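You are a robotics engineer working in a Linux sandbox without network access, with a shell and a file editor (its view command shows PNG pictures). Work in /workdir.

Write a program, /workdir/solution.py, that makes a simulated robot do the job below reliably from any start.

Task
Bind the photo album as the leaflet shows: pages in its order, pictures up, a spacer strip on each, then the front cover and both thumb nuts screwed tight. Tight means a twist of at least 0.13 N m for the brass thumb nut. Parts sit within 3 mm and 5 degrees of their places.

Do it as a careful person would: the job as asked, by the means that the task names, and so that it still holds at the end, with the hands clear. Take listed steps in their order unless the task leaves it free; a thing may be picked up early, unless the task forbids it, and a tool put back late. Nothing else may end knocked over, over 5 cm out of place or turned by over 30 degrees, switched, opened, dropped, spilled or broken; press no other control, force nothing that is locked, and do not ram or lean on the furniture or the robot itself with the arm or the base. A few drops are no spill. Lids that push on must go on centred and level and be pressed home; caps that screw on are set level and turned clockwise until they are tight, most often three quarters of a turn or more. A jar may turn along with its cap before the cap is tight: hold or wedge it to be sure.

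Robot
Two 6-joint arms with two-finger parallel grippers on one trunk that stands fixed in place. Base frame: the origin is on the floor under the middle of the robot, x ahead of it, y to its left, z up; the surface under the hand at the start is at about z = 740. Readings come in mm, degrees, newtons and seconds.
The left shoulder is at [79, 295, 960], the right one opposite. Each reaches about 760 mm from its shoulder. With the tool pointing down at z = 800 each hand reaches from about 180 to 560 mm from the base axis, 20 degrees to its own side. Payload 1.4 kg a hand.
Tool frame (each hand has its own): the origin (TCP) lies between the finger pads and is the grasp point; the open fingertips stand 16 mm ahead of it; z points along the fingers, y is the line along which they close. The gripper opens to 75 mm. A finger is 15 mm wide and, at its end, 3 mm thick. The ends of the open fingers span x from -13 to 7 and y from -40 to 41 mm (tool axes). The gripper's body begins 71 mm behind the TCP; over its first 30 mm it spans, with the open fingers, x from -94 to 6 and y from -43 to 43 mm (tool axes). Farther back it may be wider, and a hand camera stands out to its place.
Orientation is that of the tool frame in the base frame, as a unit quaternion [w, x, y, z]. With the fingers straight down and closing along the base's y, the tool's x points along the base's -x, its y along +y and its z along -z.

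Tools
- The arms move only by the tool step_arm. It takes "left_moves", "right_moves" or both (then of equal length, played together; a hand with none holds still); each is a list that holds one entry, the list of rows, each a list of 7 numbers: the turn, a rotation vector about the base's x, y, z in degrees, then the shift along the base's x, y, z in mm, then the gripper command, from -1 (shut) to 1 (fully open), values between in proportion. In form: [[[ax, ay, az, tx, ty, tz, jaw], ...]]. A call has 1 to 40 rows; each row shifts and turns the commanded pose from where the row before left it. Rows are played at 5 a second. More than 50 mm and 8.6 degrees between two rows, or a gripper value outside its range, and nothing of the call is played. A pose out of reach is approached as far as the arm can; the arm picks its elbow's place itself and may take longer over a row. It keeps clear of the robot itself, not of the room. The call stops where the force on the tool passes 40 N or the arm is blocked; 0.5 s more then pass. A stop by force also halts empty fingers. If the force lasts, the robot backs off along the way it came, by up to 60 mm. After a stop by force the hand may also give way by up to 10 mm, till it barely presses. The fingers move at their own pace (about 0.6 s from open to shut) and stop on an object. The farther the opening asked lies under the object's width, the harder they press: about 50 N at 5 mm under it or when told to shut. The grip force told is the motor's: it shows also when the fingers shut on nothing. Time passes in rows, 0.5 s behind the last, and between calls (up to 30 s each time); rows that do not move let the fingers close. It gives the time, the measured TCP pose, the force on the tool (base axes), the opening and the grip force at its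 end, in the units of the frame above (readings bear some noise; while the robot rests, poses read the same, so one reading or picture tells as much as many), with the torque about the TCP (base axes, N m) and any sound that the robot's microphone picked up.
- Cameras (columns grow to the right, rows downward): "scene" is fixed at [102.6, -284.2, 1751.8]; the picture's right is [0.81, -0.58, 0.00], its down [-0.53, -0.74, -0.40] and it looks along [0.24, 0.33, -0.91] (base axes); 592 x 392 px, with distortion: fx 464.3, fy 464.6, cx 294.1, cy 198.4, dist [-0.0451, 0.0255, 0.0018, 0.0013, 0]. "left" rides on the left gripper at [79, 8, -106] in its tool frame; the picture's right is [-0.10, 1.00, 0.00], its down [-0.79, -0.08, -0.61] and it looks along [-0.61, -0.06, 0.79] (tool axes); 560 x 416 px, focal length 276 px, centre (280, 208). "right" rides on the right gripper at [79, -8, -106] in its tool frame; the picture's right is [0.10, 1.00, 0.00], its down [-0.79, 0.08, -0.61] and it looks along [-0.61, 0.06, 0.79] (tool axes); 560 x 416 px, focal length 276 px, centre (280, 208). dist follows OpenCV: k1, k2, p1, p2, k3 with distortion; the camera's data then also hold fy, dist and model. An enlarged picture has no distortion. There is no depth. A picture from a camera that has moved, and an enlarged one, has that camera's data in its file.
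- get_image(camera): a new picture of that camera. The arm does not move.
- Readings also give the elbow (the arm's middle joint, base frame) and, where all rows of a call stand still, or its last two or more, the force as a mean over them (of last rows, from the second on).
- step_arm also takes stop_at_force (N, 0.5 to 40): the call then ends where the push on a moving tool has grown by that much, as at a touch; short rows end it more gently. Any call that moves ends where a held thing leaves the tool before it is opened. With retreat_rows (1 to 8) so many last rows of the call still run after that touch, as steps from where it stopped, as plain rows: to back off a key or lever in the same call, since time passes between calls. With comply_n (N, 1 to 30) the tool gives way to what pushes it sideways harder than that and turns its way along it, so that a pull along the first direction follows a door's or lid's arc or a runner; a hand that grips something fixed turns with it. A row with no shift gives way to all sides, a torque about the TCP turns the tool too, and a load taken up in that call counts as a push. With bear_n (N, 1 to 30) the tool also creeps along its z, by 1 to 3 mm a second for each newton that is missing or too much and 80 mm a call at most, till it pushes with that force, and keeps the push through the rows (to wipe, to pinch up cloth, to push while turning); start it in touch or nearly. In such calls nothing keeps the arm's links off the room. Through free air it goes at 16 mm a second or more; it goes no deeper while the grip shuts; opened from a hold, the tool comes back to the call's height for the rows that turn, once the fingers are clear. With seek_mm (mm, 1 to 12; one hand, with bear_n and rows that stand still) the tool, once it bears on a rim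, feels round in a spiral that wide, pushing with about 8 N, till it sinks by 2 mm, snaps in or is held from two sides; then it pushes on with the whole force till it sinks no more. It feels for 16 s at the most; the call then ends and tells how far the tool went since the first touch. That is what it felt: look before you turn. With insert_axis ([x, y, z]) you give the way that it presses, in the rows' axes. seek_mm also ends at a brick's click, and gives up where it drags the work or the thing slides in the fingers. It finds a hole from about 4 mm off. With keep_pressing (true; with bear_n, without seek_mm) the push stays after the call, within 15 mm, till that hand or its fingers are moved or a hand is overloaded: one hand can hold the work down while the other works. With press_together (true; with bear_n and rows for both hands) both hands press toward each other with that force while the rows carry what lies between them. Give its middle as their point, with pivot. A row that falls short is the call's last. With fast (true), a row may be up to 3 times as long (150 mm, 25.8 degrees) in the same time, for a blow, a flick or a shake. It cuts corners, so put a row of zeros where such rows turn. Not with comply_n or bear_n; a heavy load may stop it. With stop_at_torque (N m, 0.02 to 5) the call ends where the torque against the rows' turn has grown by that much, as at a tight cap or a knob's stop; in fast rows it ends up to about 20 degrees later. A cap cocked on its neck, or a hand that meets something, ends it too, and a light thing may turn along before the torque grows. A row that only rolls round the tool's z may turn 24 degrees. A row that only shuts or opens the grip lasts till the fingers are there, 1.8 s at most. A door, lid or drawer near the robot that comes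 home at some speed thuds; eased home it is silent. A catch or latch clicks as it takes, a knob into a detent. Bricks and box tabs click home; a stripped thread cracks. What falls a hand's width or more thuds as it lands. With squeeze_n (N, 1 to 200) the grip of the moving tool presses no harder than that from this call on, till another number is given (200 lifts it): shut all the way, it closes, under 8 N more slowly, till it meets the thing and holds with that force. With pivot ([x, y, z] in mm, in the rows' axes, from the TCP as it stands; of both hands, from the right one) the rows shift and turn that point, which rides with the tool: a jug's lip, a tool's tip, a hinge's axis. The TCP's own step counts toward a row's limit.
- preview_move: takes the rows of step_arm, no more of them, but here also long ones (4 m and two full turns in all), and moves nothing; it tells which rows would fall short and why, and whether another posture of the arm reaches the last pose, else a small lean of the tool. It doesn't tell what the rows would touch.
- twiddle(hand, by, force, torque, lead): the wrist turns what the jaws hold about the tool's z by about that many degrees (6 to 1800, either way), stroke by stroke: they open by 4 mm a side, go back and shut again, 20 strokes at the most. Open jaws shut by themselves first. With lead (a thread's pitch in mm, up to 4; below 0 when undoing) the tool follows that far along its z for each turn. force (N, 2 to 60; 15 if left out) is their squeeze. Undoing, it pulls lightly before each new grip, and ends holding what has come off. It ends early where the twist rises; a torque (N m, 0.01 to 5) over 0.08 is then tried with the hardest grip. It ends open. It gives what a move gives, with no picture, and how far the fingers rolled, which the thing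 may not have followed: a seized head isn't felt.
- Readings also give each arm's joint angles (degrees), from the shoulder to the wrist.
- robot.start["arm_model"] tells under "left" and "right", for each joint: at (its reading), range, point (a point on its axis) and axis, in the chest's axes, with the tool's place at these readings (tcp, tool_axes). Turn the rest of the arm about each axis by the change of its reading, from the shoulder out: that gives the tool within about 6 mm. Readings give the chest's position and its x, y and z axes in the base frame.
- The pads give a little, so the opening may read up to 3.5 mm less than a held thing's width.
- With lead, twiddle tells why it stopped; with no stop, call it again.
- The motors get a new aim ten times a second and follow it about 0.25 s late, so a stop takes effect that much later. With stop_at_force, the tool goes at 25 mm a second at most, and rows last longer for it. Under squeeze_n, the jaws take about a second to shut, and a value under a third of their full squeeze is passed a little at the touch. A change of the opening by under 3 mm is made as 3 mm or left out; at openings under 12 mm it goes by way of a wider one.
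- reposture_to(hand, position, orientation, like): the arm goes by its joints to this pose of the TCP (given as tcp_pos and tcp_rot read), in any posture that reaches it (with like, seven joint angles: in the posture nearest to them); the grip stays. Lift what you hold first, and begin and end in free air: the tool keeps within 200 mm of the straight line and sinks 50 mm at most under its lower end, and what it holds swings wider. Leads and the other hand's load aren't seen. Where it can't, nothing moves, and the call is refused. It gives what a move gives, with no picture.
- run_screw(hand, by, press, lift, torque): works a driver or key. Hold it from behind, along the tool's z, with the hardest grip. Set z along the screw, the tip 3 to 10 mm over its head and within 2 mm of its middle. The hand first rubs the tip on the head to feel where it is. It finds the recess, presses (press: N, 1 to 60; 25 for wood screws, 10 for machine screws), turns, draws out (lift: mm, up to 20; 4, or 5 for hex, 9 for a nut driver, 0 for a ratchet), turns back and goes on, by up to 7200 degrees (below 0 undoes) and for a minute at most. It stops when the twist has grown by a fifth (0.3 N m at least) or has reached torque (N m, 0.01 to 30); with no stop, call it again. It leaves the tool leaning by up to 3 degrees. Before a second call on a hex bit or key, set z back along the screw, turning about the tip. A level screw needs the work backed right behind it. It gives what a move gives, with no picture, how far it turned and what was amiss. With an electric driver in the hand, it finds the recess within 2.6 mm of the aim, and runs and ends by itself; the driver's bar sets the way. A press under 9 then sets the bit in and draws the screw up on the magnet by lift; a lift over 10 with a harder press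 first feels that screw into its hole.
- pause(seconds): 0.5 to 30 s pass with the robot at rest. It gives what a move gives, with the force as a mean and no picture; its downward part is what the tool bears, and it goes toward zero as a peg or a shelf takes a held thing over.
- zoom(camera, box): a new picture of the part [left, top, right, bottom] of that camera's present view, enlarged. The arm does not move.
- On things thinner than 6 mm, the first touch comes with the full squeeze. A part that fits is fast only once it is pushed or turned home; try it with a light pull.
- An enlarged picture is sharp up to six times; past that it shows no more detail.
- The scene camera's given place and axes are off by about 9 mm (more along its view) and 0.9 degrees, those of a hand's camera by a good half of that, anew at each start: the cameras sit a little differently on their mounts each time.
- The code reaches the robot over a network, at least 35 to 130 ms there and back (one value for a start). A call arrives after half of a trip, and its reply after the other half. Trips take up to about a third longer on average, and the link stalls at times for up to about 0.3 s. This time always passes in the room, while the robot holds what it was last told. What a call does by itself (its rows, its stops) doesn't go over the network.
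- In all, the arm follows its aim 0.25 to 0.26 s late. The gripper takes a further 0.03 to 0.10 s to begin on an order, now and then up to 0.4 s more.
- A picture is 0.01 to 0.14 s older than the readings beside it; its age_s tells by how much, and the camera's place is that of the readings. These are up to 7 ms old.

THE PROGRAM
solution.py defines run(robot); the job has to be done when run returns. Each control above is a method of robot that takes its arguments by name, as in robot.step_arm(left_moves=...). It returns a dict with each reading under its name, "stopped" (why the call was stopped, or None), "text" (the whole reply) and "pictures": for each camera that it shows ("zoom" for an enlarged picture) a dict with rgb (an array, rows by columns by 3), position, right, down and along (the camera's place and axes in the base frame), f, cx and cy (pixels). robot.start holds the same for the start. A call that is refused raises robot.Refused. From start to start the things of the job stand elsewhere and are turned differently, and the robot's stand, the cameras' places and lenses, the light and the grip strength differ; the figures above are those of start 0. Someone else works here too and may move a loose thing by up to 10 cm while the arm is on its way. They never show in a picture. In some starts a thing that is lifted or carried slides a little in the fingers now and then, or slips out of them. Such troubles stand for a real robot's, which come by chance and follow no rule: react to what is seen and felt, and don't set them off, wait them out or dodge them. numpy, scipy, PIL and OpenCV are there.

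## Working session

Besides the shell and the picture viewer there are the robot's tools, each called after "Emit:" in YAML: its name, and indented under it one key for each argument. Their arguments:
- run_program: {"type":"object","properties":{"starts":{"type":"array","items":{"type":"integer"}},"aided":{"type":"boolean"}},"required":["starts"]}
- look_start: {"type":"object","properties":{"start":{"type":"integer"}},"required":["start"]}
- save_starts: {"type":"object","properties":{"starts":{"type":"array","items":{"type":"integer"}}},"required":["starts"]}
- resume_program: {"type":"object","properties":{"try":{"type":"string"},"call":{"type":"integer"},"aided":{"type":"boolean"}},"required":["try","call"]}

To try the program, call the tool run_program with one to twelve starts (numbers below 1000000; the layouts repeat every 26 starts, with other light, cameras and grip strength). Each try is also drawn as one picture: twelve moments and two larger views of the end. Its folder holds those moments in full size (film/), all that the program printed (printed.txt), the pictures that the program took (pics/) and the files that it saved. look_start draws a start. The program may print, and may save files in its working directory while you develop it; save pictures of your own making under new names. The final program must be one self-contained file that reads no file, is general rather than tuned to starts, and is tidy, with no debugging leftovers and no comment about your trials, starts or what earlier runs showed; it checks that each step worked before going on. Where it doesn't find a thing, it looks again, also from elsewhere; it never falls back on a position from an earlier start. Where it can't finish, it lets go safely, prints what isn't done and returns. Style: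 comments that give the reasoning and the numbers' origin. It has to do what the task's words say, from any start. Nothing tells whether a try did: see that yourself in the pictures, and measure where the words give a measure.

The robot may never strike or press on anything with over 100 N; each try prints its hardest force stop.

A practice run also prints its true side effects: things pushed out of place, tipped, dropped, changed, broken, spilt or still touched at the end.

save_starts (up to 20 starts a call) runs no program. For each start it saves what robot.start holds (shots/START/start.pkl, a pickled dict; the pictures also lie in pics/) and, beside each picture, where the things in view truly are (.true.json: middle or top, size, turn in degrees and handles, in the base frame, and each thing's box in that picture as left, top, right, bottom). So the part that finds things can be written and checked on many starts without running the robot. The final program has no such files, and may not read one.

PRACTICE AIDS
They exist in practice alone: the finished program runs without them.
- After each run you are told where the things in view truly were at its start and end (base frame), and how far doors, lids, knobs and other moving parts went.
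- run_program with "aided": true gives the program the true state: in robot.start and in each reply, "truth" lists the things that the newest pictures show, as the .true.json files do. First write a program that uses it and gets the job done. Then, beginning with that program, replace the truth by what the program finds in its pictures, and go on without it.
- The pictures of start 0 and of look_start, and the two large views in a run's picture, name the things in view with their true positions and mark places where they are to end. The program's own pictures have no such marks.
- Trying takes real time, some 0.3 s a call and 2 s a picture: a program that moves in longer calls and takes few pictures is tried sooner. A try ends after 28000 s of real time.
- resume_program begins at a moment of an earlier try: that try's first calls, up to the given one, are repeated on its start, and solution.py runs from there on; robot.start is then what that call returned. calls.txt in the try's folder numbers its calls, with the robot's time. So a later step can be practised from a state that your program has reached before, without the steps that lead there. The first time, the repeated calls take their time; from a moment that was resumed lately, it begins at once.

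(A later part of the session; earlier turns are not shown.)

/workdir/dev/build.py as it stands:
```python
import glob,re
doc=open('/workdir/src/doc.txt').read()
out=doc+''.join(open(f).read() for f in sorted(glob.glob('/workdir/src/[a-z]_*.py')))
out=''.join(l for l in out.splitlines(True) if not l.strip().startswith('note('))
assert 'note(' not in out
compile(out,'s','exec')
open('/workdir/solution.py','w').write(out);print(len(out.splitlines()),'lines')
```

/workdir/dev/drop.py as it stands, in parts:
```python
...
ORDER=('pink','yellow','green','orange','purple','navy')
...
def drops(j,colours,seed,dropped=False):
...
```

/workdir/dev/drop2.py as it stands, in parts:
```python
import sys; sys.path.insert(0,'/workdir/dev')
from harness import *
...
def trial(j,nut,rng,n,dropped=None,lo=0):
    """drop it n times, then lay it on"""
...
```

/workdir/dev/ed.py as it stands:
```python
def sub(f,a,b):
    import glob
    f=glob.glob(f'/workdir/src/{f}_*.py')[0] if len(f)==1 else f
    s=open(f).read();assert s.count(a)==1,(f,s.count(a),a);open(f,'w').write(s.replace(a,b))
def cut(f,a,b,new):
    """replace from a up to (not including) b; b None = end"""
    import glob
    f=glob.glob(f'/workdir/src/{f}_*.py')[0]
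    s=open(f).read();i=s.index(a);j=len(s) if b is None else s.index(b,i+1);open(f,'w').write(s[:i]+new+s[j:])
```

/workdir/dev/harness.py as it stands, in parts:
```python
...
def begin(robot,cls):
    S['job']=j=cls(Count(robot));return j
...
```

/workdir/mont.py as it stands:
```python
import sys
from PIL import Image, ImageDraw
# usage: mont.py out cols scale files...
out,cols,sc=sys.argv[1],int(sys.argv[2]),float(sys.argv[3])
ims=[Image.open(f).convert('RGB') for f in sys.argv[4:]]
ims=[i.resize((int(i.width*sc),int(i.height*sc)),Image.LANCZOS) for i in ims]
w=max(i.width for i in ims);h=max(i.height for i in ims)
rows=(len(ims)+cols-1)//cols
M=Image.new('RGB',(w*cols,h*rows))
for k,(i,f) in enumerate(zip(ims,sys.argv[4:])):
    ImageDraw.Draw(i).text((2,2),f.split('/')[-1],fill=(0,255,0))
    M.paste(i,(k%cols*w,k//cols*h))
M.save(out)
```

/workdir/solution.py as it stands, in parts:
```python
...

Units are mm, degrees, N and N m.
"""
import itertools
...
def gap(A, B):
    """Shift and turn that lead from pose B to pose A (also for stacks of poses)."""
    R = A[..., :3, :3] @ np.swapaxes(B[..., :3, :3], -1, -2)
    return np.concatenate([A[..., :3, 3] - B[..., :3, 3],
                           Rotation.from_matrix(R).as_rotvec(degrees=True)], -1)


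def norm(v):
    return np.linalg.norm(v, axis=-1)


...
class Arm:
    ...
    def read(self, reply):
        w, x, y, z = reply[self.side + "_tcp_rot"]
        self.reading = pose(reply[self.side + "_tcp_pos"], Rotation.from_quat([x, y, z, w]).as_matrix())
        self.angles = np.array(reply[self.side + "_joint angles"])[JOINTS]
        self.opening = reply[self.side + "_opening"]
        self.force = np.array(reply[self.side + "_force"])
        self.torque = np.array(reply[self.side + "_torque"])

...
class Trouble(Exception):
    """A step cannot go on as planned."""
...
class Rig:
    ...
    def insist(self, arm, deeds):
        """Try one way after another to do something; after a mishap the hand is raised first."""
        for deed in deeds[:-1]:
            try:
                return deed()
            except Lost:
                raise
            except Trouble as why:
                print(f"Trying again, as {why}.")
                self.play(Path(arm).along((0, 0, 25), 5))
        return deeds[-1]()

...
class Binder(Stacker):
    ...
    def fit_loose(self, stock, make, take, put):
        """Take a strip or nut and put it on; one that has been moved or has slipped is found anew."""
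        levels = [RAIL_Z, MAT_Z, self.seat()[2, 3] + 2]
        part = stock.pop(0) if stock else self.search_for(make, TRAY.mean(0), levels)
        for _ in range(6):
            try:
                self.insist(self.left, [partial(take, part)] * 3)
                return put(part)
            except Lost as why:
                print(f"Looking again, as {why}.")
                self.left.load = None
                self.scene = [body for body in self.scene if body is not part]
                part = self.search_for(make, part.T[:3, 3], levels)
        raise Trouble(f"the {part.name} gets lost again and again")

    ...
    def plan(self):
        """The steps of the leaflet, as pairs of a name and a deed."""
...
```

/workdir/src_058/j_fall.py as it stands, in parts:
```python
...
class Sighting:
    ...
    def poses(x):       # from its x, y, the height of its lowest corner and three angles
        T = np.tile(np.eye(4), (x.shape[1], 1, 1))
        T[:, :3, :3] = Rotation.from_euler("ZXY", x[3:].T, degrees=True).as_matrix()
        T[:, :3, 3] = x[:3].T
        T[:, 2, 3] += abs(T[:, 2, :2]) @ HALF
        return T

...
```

```bash
cd /workdir; uptime; ps aux --sort=-%cpu | head -5 | cut -c1-150; df -h . | tail -1; free -m | head -2; for d in runs/062* runs/061*; do echo $d; ls -l --time-style=full-iso $d | awk '{print substr($7,1,8), $9}' | sort | sed -n '2,4p;$p' | tr '\n' ' '; echo; done; du -sh runs
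```

```text
 10:30:47 up 1 day,  5:10,  0 users,  load average: 0.16, 0.12, 0.04
USER       PID %CPU %MEM    VSZ   RSS TTY      STAT START   TIME COMMAND
root         1  0.4  0.3  67612 14752 ?        S<Ll  2026   7:17 /process_api --firecracker-init --addr 0.0.0.0:2024 --max-ws-buffer-size 32768 --bloc
root      4418  0.2  0.0      0     0 ?        I    07:53   0:23 [kdamond.0]
root      5135  0.1  0.0      0     0 ?        I    10:28   0:00 [kworker/1:0-cgroup_pidlist_destroy]
/dev/vda        252G   14G   68G  17% /
               total        used        free      shared  buff/cache   available
Mem:            3984         391        3427          13         444        3593
runs/062_start143
00:00:00 calls.txt 00:00:00 film.png 09:14:25 printed.txt 10:19:59 film 
runs/062_start83
00:00:00 calls.txt 00:00:00 film.png 09:14:24 printed.txt 10:28:57 film 
runs/061_start0
00:00:00 calls.txt 00:00:00 film.png 08:41:13 solution.py 09:01:33 film 
runs/061_start7
00:00:00 calls.txt 00:00:00 film.png 08:41:14 printed.txt 08:56:55 film 
12G	runs
```

```bash
cd /workdir; cmp solution.py sol_047.py && echo safe; for d in runs/062*; do echo $d; ls -l --time-style=full-iso $d/*.pkl | awk '{n=split($9,a,"/"); print substr($7,1,5), a[n]}' | sort | tr '\n' ' '; echo; ls -l --time-style=full-iso $d/pics | awk '{print substr($7,1,4)}' | sort | uniq -c | tr '\n' ' '; echo; done; ls -l --time-style=full-iso -d runs/047*/film | awk '{print substr($7,1,5)}' | sort | tr '\n' ' '
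```

```text
safe
runs/062_start143
09:16 0.pkl 09:17 1.pkl 09:18 2.pkl 09:20 3.pkl 09:22 4.pkl 09:24 5.pkl 09:25 6.pkl 09:28 7.pkl 09:29 8.pkl 09:31 9.pkl 09:32 10.pkl 09:34 11.pkl 10:07 12.pkl 10:18 13.pkl 10:19 14.pkl 10:19 rec.pkl 
      1      496 00:0 
runs/062_start83
09:15 0.pkl 09:17 1.pkl 09:19 2.pkl 09:21 3.pkl 09:22 4.pkl 09:24 5.pkl 09:26 6.pkl 09:28 7.pkl 09:29 8.pkl 09:31 9.pkl 09:33 10.pkl 09:34 11.pkl 10:15 12.pkl 10:27 13.pkl 10:28 14.pkl 10:28 rec.pkl 
      1      436 00:0 
00:08 00:59 01:01 01:02 01:05 01:06 01:08 01:24 01:26 01:28 01:36 01:40 
```

```bash
cd /workdir; python dev/build.py; mv solution.py /tmp/new.py; cp sol_047.py solution.py; awk 'length>120{print FILENAME": "FNR": "length": "$0}' /tmp/new.py; python - <<'EOF'
import ast,re,collections
s=open('/tmp/new.py').read();t=ast.parse(s)
words=collections.Counter(re.findall(r'[A-Za-z_]\w*',re.sub(r'#.*','',s)))
names=set()
for n in ast.walk(t):
    if isinstance(n,(ast.FunctionDef,ast.ClassDef)):names.add(n.name)
    if isinstance(n,ast.Name) and isinstance(n.ctx,ast.Store):names.add(n.id)
    if isinstance(n,ast.Attribute) and isinstance(n.ctx,ast.Store):names.add(n.attr)
    if isinstance(n,ast.alias):names.add(n.asname or n.name)
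print('once',[n for n in names if words[n]<2])
for f in ast.walk(t):
    if isinstance(f,ast.FunctionDef):
        st={n.id for n in ast.walk(f) if isinstance(n,ast.Name) and isinstance(n.ctx,ast.Store)}|{a.arg for a in f.args.args}
        ld={n.id for n in ast.walk(f) if isinstance(n,ast.Name) and isinstance(n.ctx,ast.Load)}
        if st-ld-{'_','self'}:print(f.name,st-ld-{'_','self'})
import builtins
allst=names|{a.arg for n in ast.walk(t) if isinstance(n,ast.arguments) for a in n.args+[x for x in (n.vararg,n.kwarg) if x]}
print('undefined',{n.id for n in ast.walk(t) if isinstance(n,ast.Name)}-allst-set(dir(builtins)))
EOF
```

```text
2267 lines
/tmp/new.py: 1925: 121:         costs = [0.3 * tilt - 0.7 * min(overlap, 14 + 0.5 * tilt) + 6 * sum(norm(gap(poses[2], T)) < 35 for T in shunned)
once []
undefined set()
```

```bash
cd /workdir; cat > /tmp/e.py <<'EOF'
import sys; sys.path.insert(0,'/workdir/dev')
from ed import *
sub('j','''        costs = [0.3 * tilt - 0.7 * min(overlap, 14 + 0.5 * tilt) + 6 * sum(norm(gap(poses[2], T)) < 35 for T in shunned)
                 for (*_, tilt), overlap, poses in zip(ways, overlaps, plans)]
''','''        tilts = np.array([tilt for *_, tilt in ways])
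        failures = sum(norm(gap(plans[:, 2], T)) < 35 for T in shunned)
        costs = 0.3 * tilts - 0.7 * np.minimum(overlaps, 14 + 0.5 * tilts) + 6 * failures
''')
sub('/workdir/src/doc.txt','''
Units are''','''
A part that has been moved or has slipped out of a hand is looked for and taken up anew.
Units are''')
EOF
python /tmp/e.py; cat > dev/drops3_run.py <<'EOF'
import sys; sys.path.insert(0,'/workdir/dev')
from drop import *
import drop2
@guarded
def run(robot):
    j=begin(robot,Binder);j.plan();seed=int(abs(robot.start['right_tcp_pos'][0])*10);rng=np.random.default_rng(seed)
    def spacer(s):
        print('== strip',j.robot.n)
        if not drop2.trial(j,False,rng,1):raise Trouble('strip')
    Binder.fit_spacer=spacer
    drops(j,ORDER[:4],seed)
EOF
cd dev; timeout 200 python dry2.py 0 3 | cut -c1-150; cd ..; cp dev/drops3_run.py solution.py
```

```text
0 0 pink [  33. -284.  804.] [-0.01  0.72  0.69]
    holds 121 120
    pinch 1 [ 0 39] 0.9 ((-35, -75, 0, 0), 21, 30)
    meeting right [  35.35    6.47  119.55  -20.84   96.03 -100.59] [ 30.75  -0.47  86.68  40.46  83.05 -70.93] [49.72 57.29  0.  ] 1
    meeting left [ 28.8   20.43 127.17 -47.6   82.19 -76.38] [ 36.75  16.76  57.43  72.98  87.17 -85.97] [-20. -58.   1.] 0
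    t 23
3 0 orange [ 74.  34. 779.] [-0.57  0.06 -0.82]
    holds 121 120
    pinch 0 [334 154] 11.0 ((35, -75, 40, 0), 21, 0)
    meeting left [  8.4   21.79  67.54  48.24  22.57 -73.19] [ 28.6  -26.87 141.62 -26.96  74.38 -33.12] [-33. -71.   0.] 32
    meeting right [ 37.26  -5.14 124.45 -13.74 107.87 -92.66] [ 34.53  11.31  61.28  58.82  78.73 -78.03] [49.72 57.29  0.  ] 1
    meeting left [  32.27   25.81   70.68   35.34  108.21 -102.23] [  4.83  21.1   70.84  50.09  25.22 -89.68] [-20. -58.   1.] 0
    t 31
```

Emit:
run_program:
  starts: [9,3,1,19,6,25]
  aided: true

```text
start 9: the program ran to its end; ended at 1167 s after 382 calls; force stops 0; side effects: none; picture: runs/063_start9/film.png
truly, at the start (base frame, mm): pink album page middle [480.0, -216.0, 826.0], turned 90.0 degrees; brown spacer strip middle [455.0, 300.0, 760.0], turned -90.0 degrees; yellow album page middle [330.0, -146.0, 826.0], turned 90.0 degrees; brown spacer strip middle [455.0, 240.0, 760.0], turned -90.0 degrees; green album page middle [480.0, -286.0, 826.0], turned 90.0 degrees; brown spacer strip middle [455.0, 180.0, 760.0], turned -90.0 degrees; orange album page middle [480.0, -146.0, 826.0], turned 90.0 degrees; brown spacer strip middle [320.0, 305.0, 760.0], turned -90.0 degrees; purple album page middle [330.0, -216.0, 826.0], turned 90.0 degrees; brown spacer strip middle [320.0, 250.0, 760.0], turned -90.0 degrees; album front cover middle [330.0, -290.0, 826.0], turned -51.0 degrees; brass thumb nut middle [296.0, 196.0, 752.0], turned -143.0 degrees; brass thumb nut middle [305.0, 125.0, 752.0], turned 90.0 degrees; bookbinding project board middle [405.0, 0.0, 762.0], turned -90.0 degrees; album back cover middle [435.0, 45.0, 802.0],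 turned -90.0 degrees
truly, at the end (base frame, mm): pink album page middle [435.0, 45.0, 787.0], turned -90.0 degrees; brown spacer strip middle [434.0, 108.0, 793.0], turned -90.0 degrees; yellow album page middle [434.0, 45.0, 792.0], turned -90.0 degrees; brown spacer strip middle [438.0, 220.0, 760.0], turned -83.0 degrees; green album page middle [613.0, -174.0, 747.0], turned 31.0 degrees; brown spacer strip middle [434.0, 108.0, 788.0], turned -91.0 degrees; orange album page middle [480.0, -146.0, 826.0], turned 90.0 degrees; brown spacer strip middle [427.0, 139.0, 748.0], turned 89.0 degrees; purple album page middle [330.0, -222.0, 826.0], turned -90.0 degrees; brown spacer strip middle [320.0, 250.0, 760.0], turned -90.0 degrees; album front cover middle [330.0, -290.0, 826.0], turned -2.0 degrees; brass thumb nut middle [296.0, 196.0, 752.0], turned -143.0 degrees; brass thumb nut middle [290.0, 115.0, 752.0], turned 108.0 degrees; folded red t-shirt middle [450.0, -737.0, 775.0], turned -89.0 degrees; keepsake box middle [415.0, -735.0, 755.0], turned -90.0 degrees; folded green t-shirt middle [458.0, -736.0, 754.0], turned -91.0 degrees

start 3: the program ran to its end; ended at 419 s after 129 calls; force stops 0; side effects: none; picture: runs/063_start3/film.png
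truly, at the start (base frame, mm): pink album page middle [480.0, -165.0, 826.0], turned 90.0 degrees; brown spacer strip middle [455.0, 350.0, 760.0], turned -90.0 degrees; yellow album page middle [330.0, -96.0, 826.0], turned 90.0 degrees; brown spacer strip middle [455.0, 290.0, 760.0], turned -90.0 degrees; green album page middle [480.0, -235.0, 826.0], turned 90.0 degrees; brown spacer strip middle [455.0, 230.0, 760.0], turned -90.0 degrees; orange album page middle [480.0, -95.0, 826.0], turned 90.0 degrees; brown spacer strip middle [320.0, 355.0, 760.0], turned -90.0 degrees; purple album page middle [330.0, -166.0, 826.0], turned 90.0 degrees; brown spacer strip middle [320.0, 300.0, 760.0], turned -90.0 degrees; album front cover middle [330.0, -240.0, 826.0], turned -49.0 degrees; brass thumb nut middle [305.0, 235.0, 752.0], turned 90.0 degrees; brass thumb nut middle [318.0, 161.0, 752.0], turned -103.0 degrees; album back cover middle [435.0, 95.0, 802.0], turned -90.0 degrees; bookbinding project board middle [405.0, 50.0, 762.0], turned -90.0 degrees; folded red t-shirt middle [451.0, -687.0, 775.0], turned -89.0 degrees
truly, at the end (base frame, mm): pink album page middle [546.0, -89.0, 791.0], turned -82.0 degrees; yellow album page middle [395.0, -29.0, 826.0], turned 98.0 degrees; brown spacer strip middle [465.0, 372.0, 760.0], turned -81.0 degrees; green album page middle [566.0, -152.0, 826.0], turned -82.0 degrees; brown spacer strip middle [473.0, 313.0, 760.0], turned -81.0 degrees; orange album page middle [541.0, -9.0, 826.0], turned 98.0 degrees; brown spacer strip middle [323.0, 416.0, 760.0], turned -82.0 degrees; purple album page middle [405.0, -99.0, 826.0], turned 98.0 degrees; brown spacer strip middle [330.0, 362.0, 760.0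], turned -82.0 degrees; album front cover middle [419.0, -168.0, 826.0], turned 98.0 degrees; brass thumb nut middle [324.0, 296.0, 752.0], turned 98.0 degrees; brass thumb nut middle [347.0, 224.0, 752.0], turned -95.0 degrees; folded red t-shirt middle [451.0, -687.0, 775.0], turned -89.0 degrees; keepsake box middle [415.0, -685.0, 755.0], turned -90.0 degrees; folded green t-shirt middle [458.0, -686.0, 754.0], turned -91.0 degrees; album back cover middle [472.0, 175.0, 802.0], turned -82.0 degrees

start 1: the program ran to its end; ended at 188 s after 71 calls; force stops 0; side effects: none; picture: runs/063_start1/film.png
truly, at the start (base frame, mm): pink album page middle [530.0, -265.0, 826.0], turned 90.0 degrees; brown spacer strip middle [505.0, 250.0, 760.0], turned -90.0 degrees; yellow album page middle [380.0, -196.0, 826.0], turned 90.0 degrees; brown spacer strip middle [505.0, 190.0, 760.0], turned -90.0 degrees; green album page middle [530.0, -335.0, 826.0], turned 90.0 degrees; brown spacer strip middle [505.0, 130.0, 760.0], turned -90.0 degrees; orange album page middle [530.0, -195.0, 826.0], turned 90.0 degrees; brown spacer strip middle [370.0, 255.0, 760.0], turned -90.0 degrees; purple album page middle [380.0, -266.0, 826.0], turned 90.0 degrees; brown spacer strip middle [370.0, 200.0, 760.0], turned -90.0 degrees; album front cover middle [380.0, -340.0, 826.0], turned -50.0 degrees; brass thumb nut middle [355.0, 135.0, 752.0], turned 90.0 degrees; brass thumb nut middle [355.0, 75.0, 752.0], turned 90.0 degrees; bookbinding project board middle [455.0, -50.0, 762.0], turned -90.0 degrees; album back cover middle [485.0, -5.0, 802.0], turned -90.0 degrees
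truly, at the end (base frame, mm): pink album page middle [606.0, -64.0, 761.0], turned 70.0 degrees; brown spacer strip middle [505.0, 250.0, 760.0], turned -90.0 degrees; yellow album page middle [380.0, -195.0, 826.0], turned 90.0 degrees; brown spacer strip middle [505.0, 190.0, 760.0], turned -90.0 degrees; green album page middle [530.0, -335.0, 826.0], turned 90.0 degrees; brown spacer strip middle [505.0, 130.0, 760.0], turned -90.0 degrees; orange album page middle [530.0, -195.0, 826.0], turned 90.0 degrees; brown spacer strip middle [370.0, 255.0, 760.0], turned -90.0 degrees; purple album page middle [380.0, -265.0, 826.0], turned 90.0 degrees; brown spacer strip middle [370.0, 200.0, 760.0], turned -90.0 degrees; album front cover middle [380.0, -340.0, 826.0], turned -31.0 degrees; brass thumb nut middle [355.0, 135.0, 752.0], turned 90.0 degrees; brass thumb nut middle [355.0, 75.0, 752.0], turned 90.0 degrees

start 19: the program ran to its end; ended at 255 s after 91 calls; force stops 0; side effects: album green is still touched; picture: runs/063_start19/film.png
truly, at the start (base frame, mm): pink album page middle [530.0, -115.0, 826.0], turned 90.0 degrees; brown spacer strip middle [505.0, 400.0, 760.0], turned -90.0 degrees; yellow album page middle [380.0, -46.0, 826.0], turned 90.0 degrees; brown spacer strip middle [505.0, 340.0, 760.0], turned -90.0 degrees; green album page middle [530.0, -185.0, 826.0], turned 90.0 degrees; brown spacer strip middle [505.0, 280.0, 760.0], turned -90.0 degrees; orange album page middle [530.0, -45.0, 826.0], turned 90.0 degrees; brown spacer strip middle [370.0, 405.0, 760.0], turned -90.0 degrees; purple album page middle [380.0, -116.0, 826.0], turned 90.0 degrees; brown spacer strip middle [370.0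, 350.0, 760.0], turned -90.0 degrees; album front cover middle [380.0, -190.0, 826.0], turned -50.0 degrees; brass thumb nut middle [355.0, 285.0, 752.0], turned 90.0 degrees; brass thumb nut middle [355.0, 225.0, 752.0], turned 90.0 degrees; album back cover middle [485.0, 145.0, 802.0], turned -90.0 degrees; bookbinding project board middle [455.0, 100.0, 762.0], turned -90.0 degrees; keepsake box middle [465.0, -635.0, 755.0], turned -90.0 degrees
truly, at the end (base frame, mm): pink album page middle [504.0, -118.0, 771.0], turned -92.0 degrees; brown spacer strip middle [506.0, 420.0, 760.0], turned -92.0 degrees; yellow album page middle [363.0, -26.0, 826.0], turned -92.0 degrees; brown spacer strip middle [504.0, 360.0, 760.0], turned -92.0 degrees; green album page middle [525.0, -10.0, 1114.0], turned -160.0 degrees; brown spacer strip middle [501.0, 300.0, 760.0], turned -92.0 degrees; orange album page middle [513.0, -32.0, 826.0], turned -92.0 degrees; brown spacer strip middle [372.0, 430.0, 760.0], turned -92.0 degrees; purple album page middle [360.0, -96.0, 826.0], turned -92.0 degrees; brown spacer strip middle [369.0, 375.0, 760.0], turned -92.0 degrees; album front cover middle [357.0, -167.0, 826.0], turned -92.0 degrees; brass thumb nut middle [352.0, 311.0, 752.0], turned 88.0 degrees; brass thumb nut middle [349.0, 251.0, 752.0], turned 88.0 degrees; album back cover middle [476.0, 166.0, 802.0], turned -92.0 degrees; bookbinding project board middle [444.0, 122.0, 762.0], turned -92.0 degrees
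FAILED Trouble("a place is out of the right arm's reach")

start 6: the program ran to its end; ended at 309 s after 95 calls; force stops 0; side effects: none; picture: runs/063_start6/film.png
truly, at the start (base frame, mm): pink album page middle [580.0, -215.0, 826.0], turned 90.0 degrees; brown spacer strip middle [555.0, 300.0, 760.0], turned -90.0 degrees; yellow album page middle [430.0, -146.0, 826.0], turned 90.0 degrees; brown spacer strip middle [555.0, 240.0, 760.0], turned -90.0 degrees; green album page middle [580.0, -285.0, 826.0], turned 90.0 degrees; brown spacer strip middle [555.0, 180.0, 760.0], turned -90.0 degrees; orange album page middle [580.0, -145.0, 826.0], turned 90.0 degrees; brown spacer strip middle [420.0, 305.0, 760.0], turned -90.0 degrees; purple album page middle [430.0, -216.0, 826.0], turned 90.0 degrees; brown spacer strip middle [420.0, 250.0, 760.0], turned -90.0 degrees; album front cover middle [430.0, -290.0, 826.0], turned -50.0 degrees; brass thumb nut middle [405.0, 185.0, 752.0], turned 90.0 degrees; brass thumb nut middle [405.0, 125.0, 752.0], turned 90.0 degrees; album back cover middle [535.0, 45.0, 802.0], turned -90.0 degrees; bookbinding project board middle [505.0, 0.0, 762.0], turned -90.0 degrees; keepsake box middle [515.0, -735.0, 755.0], turned -90.0 degrees
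truly, at the end (base frame, mm): pink album page middle [552.0, 27.0, 787.0], turned -94.0 degrees; brown spacer strip middle [555.0, 300.0, 760.0], turned -90.0 degrees; yellow album page middle [430.0, -145.0, 826.0], turned 90.0 degrees; brown spacer strip middle [555.0, 240.0, 760.0], turned -90.0 degrees; green album page middle [580.0, -285.0, 826.0], turned 90.0 degrees; brown spacer strip middle [555.0, 180.0, 760.0], turned -90.0 degrees; orange album page middle [580.0, -145.0, 826.0], turned 90.0 degrees; brown spacer strip middle [420.0, 305.0, 760.0], turned -90.0 degrees; purple album page middle [430.0, -215.0, 826.0], turned 90.0 degrees; brown spacer strip middle [420.0, 250.0, 760.0], turned -90.0 degrees; album front cover middle [430.0, -290.0, 826.0], turned -22.0 degrees; brass thumb nut middle [405.0, 185.0, 752.0], turned 90.0 degrees; brass thumb nut middle [405.0, 125.0, 752.0], turned 90.0 degrees

start 25: the program ran to its end; ended at 1840 s after 619 calls; force stops 0; side effects: none; picture: runs/063_start25/film.png
truly, at the start (base frame, mm): pink album page middle [580.0, -165.0, 826.0], turned 90.0 degrees; brown spacer strip middle [555.0, 350.0, 760.0], turned -90.0 degrees; yellow album page middle [430.0, -96.0, 826.0], turned 90.0 degrees; brown spacer strip middle [555.0, 290.0, 760.0], turned -90.0 degrees; green album page middle [580.0, -235.0, 826.0], turned 90.0 degrees; brown spacer strip middle [555.0, 230.0, 760.0], turned -90.0 degrees; orange album page middle [580.0, -95.0, 826.0], turned 90.0 degrees; brown spacer strip middle [420.0, 355.0, 760.0], turned -90.0 degrees; purple album page middle [430.0, -166.0, 826.0], turned 90.0 degrees; brown spacer strip middle [420.0, 300.0, 760.0], turned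 -90.0 degrees; album front cover middle [430.0, -240.0, 826.0], turned -50.0 degrees; brass thumb nut middle [405.0, 235.0, 752.0], turned 90.0 degrees; brass thumb nut middle [405.0, 175.0, 752.0], turned 90.0 degrees; keepsake box middle [515.0, -685.0, 755.0], turned -90.0 degrees; folded red t-shirt middle [551.0, -687.0, 775.0], turned -89.0 degrees; toy cube middle [377.0, -785.0, 761.0], turned -78.0 degrees
truly, at the end (base frame, mm): pink album page middle [535.0, 95.0, 787.0], turned -90.0 degrees; brown spacer strip middle [534.0, 158.0, 798.0], turned -90.0 degrees; yellow album page middle [535.0, 95.0, 792.0], turned -90.0 degrees; green album page middle [534.0, 95.0, 797.0], turned -90.0 degrees; brown spacer strip middle [539.0, 190.0, 748.0], turned 90.0 degrees; orange album page middle [533.0, 95.0, 801.0], turned -90.0 degrees; brown spacer strip middle [532.0, 190.0, 751.0], turned 91.0 degrees; purple album page middle [430.0, -165.0, 826.0], turned 90.0 degrees; album front cover middle [430.0, -240.0, 826.0], turned 16.0 degrees; brass thumb nut middle [405.0, 235.0, 752.0], turned 90.0 degrees; brass thumb nut middle [405.0, 175.0, 752.0], turned 90.0 degrees; keepsake box middle [515.0, -685.0, 755.0], turned -90.0 degrees; folded red t-shirt middle [551.0, -687.0, 775.0], turned -89.0 degrees; toy cube middle [377.0, -785.0, 761.0], turned -78.0 degrees
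```

```bash
cd /workdir; cp sol_047.py solution.py; for d in $(ls -d runs/063*); do echo $d; grep -oE "^(== [a-z]+ [0-9]+|SNAP [de].*|raised.*|knocked|Trace.*|.*Error.*)|RESULT (ok|FAIL|done).*|Trying.*|Looking again, as [^d].*" $d/log.txt | sed 's/Looking again, as/L:/; s/Trying again, as/T:/' | cut -c1-150 | tr '\n' '|'; echo; done
```

```text
runs/063_start1
== pink 50|SNAP dpink 58|RESULT FAIL pink neither hand can get hold of the pink page where it lies ['start_over', 'fit_sheet', 'rescue', 'pinch', 'plan_pinch'] [[606.0, -64.0,|
runs/063_start19
== pink 51|SNAP dpink 59|raised 5.1|L: the pink page is in neither hand.|RESULT FAIL pink a place is out of the right arm's reach ['start_over', 'put_back', 'reach'] [[504.0, -118.0, 771.0], -92.0, 0]|Traceback (most recent call last):|Traceback (most recent call last):|RESULT ok',c,tr(j,s))|Traceback (most recent call last):|
runs/063_start25
== pink 51|SNAP dpink 59|raised 1.3|== strip 108|SNAP e121 121|RESULT done|RESULT ok pink [[535.0, 95.0, 787.0], -90.0, 0]|== yellow 168|SNAP dyellow 176|L: the yellow page has left the fingers.|raised 4.2|== strip 242|SNAP e255 255|L: the spacer strip is not between the fingers.|RESULT done|RESULT ok yellow [[535.0, 95.0, 792.0], -90.0, 0]|== green 314|SNAP dgreen 322|raised 3.9|== strip 394|SNAP e411 411|knocked|knocked|knocked|RESULT done|RESULT ok green [[534.0, 95.0, 797.0], -91.0, 0]|== orange 472|SNAP dorange 480|raised 1.6|L: the orange page does not come right in the hand.|raised 3.9|== strip 611|RESULT FAIL no further spacer strip is to be found ['restock']|RESULT FAIL orange strip [] [[533.0, 95.0, 801.0], -90.0, 0]|
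runs/063_start3
== pink 52|SNAP dpink 61|raised 5.2|L: the pink page has left the fingers.|raised 6.1|L: the right arm stopped: stopped in row 36 (left hand): the held thing left the tool; the commanded pose is now the measured one.|RESULT FAIL pink neither hand can get hold of the pink page where it lies ['start_over', 'fit_sheet', 'rescue', 'pinch', 'plan_pinch'] [[546.0, -89.0,|
runs/063_start6
== pink 53|SNAP dpink 61|RESULT FAIL pink neither hand can get hold of the pink page where it lies ['start_over', 'fit_sheet', 'rescue', 'pinch', 'plan_pinch'] [[552.0, 27.0, |
runs/063_start9
== pink 50|SNAP dpink 58|L: the pink page has left the fingers.|raised 32.8|L: the pink page is in neither hand.|raised 1.1|== strip 177|SNAP e196 196|RESULT done|RESULT ok pink [[435.0, 45.0, 787.0], -90.0, 0]|== yellow 257|SNAP dyellow 265|raised 3.8|== strip 312|SNAP e325 325|RESULT done|RESULT ok yellow [[434.0, 45.0, 792.0], -90.0, 0]|== green 361|SNAP dgreen 369|RESULT FAIL green neither hand can get hold of the green page where it lies ['start_over', 'fit_sheet', 'rescue', 'pinch', 'plan_pinch'] [[613.0, -174|
```

```bash
cd /workdir; d=runs/063_start25; sed -n '/== strip 611/,$p' $d/log.txt | cut -c1-90 | head -24; grep -E "^6[1-2][0-9] " $d/fits.txt | grep board | cut -c1-60; sed -n '/SNAP e411/,/grip miss/p' $d/log.txt | cut -c1-80 | head -14; echo; sed -n '/SNAP dpink/,$p' runs/063_start3/log.txt | cut -c1-150; python mont.py v/a.png 3 0.6 $(grep -E "^6[1-2][0-9] " $d/fits.txt | grep "'back cover'\] " | tail -6 | awk -v d=$d '{printf "%s/o/%04d_%sa.jpg ", d,$1,$2}')
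```

```text
== strip 611
RESULT FAIL no further spacer strip is to be found ['restock']
RESULT FAIL orange strip [] [[533.0, 95.0, 801.0], -90.0, 0]
614 388 ['board', 'back cover'] [0.91 0.  ] [ 0.64  0.97  0.
SNAP e411 411
Looking again, as dropped.
knocked away [  4.3   98.24 754.64]
spot spacer strip [ -2.96  94.14 746.98] 0 0.73
knocked away [ -2.83  94.24 746.98]
spot spacer strip [ -2.16  97.58 752.83] 0 0.78
spot spacer strip [-29.61 -13.15 799.64] 90 0.45
! board slid [-1.77 -9.01  1.36  0.96 -0.23  0.  ] 0.9030837004405287
knocked away [ -2.23  97.38 752.71]
! board slid [1.28 6.94 1.42 0.3  0.26 0.4 ] 0.9615384615384616
  grip miss [-0.47  0.16  5.79]  grip miss [ 1.01 -0.69  1.31]  grip miss [ 1.58

SNAP dpink 61
Looking again, as dropped.
search right [  0. -64.   1.] [0. 0. 1.] 0
search right [ -14.68 -222.93  835.64] [-0.14 -0.9   0.42] 0.46
search right [ -12.53 -224.15  832.49] [-0.12 -0.89  0.43] 1.12
  orient [(67, 59), (152, 82), (202, 95), (21, 52)]
holds 121 120
pinch 0 [20 60] 6.1 ((0, 75, 180, 180), 21, 0)
pinched 7.7
raised 5.2
SNAP p79 79
meeting left [ 18.06  11.34 126.41 -30.6   28.77 -98.65] [ 0.56 19.19 70.08 68.65 39.63 40.46] [30.71 71.72  0.  ] 44
! short ['stopped in row 5 (left hand): the held thing left the tool; the commanded pose is now the measured one']
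Looking again, as the pink page has left the fingers.
search right [  0. -64.   1.] [0. 0. 1.] 0
! board slid [ 7.13 -8.73 -7.27 -2.58 -5.49  4.25] 0.6824324324324325
search right [ -58.43 -225.93  879.9 ] [-0.19 -0.91  0.37] 0.55
search right [ -24.5  -211.87  828.17] [-0.   -0.94  0.35] 1.0
  orient [(-40, 42), (29, 59), (53, 69), (-59, 37)]
holds 121 120
pinch 0 [34 84] 11.0 ((0, 75, 200, 180), 21, 0)
! board slid [ 38.01 -18.31  -1.92  -0.78  -0.56   4.72] 0.8733333333333333
pinched 7.9
raised 6.1
SNAP p99 99
meeting left [18.07 21.3  76.76 27.85 65.34 68.67] [ 22.44   7.66  68.13  56.86  69.33 -65.05] [-49.  55.   0.] 44
  orient [(-23, 20), (-56, 18), (-68, 11), (-37, 14)]
  in hand [ 0.  0. -0.  0. -0.  0.]
! call 104 heard: thud, thud
! short ['stopped in row 36 (left hand): the held thing left the tool; the commanded pose is now the measured one']
Looking again, as the right arm stopped: stopped in row 36 (left hand): the held thing left the tool; the commanded pose is now the measured one.
search right [  0. -64.   1.] [0. 0. 1.] 0
search right [ 157.9  -187.91  749.61] [-0.13 -0.05  0.99] 0.02
! board slid [-67.07 -37.51   4.12   0.67   0.48 -12.21] 0.7884615384615384
search left [   2.51 -134.84  863.02] [ 0.82 -0.46  0.35] 0.06
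! board slid [-38.15 -76.03   1.37   0.     0.19 -12.66] 0.9700374531835206
search left [  41.31 -180.49  808.6 ] [ 0.82 -0.43  0.37] 0.05
search right [  53.18 -262.96  794.88] [ 0.26 -0.9   0.36] 0.11
search right [  37.96 -261.61  768.69] [-0.07  0.33  0.94] 0.26
search right [  34.48 -270.87  792.06] [-0.01  0.55  0.83] 0.54
  orient [(254, 89), (120, 87), (168, 91), (123, 70)]
holds 121 120
pinch 0 [0 0] -inf ((-49, 75, 180, 0), 30, 0)
RESULT FAIL pink neither hand can get hold of the pink page where it lies ['start_over', 'fit_sheet', 'rescue', 'pinch', 'plan_pinch'] [[546.0, -89.0,
```

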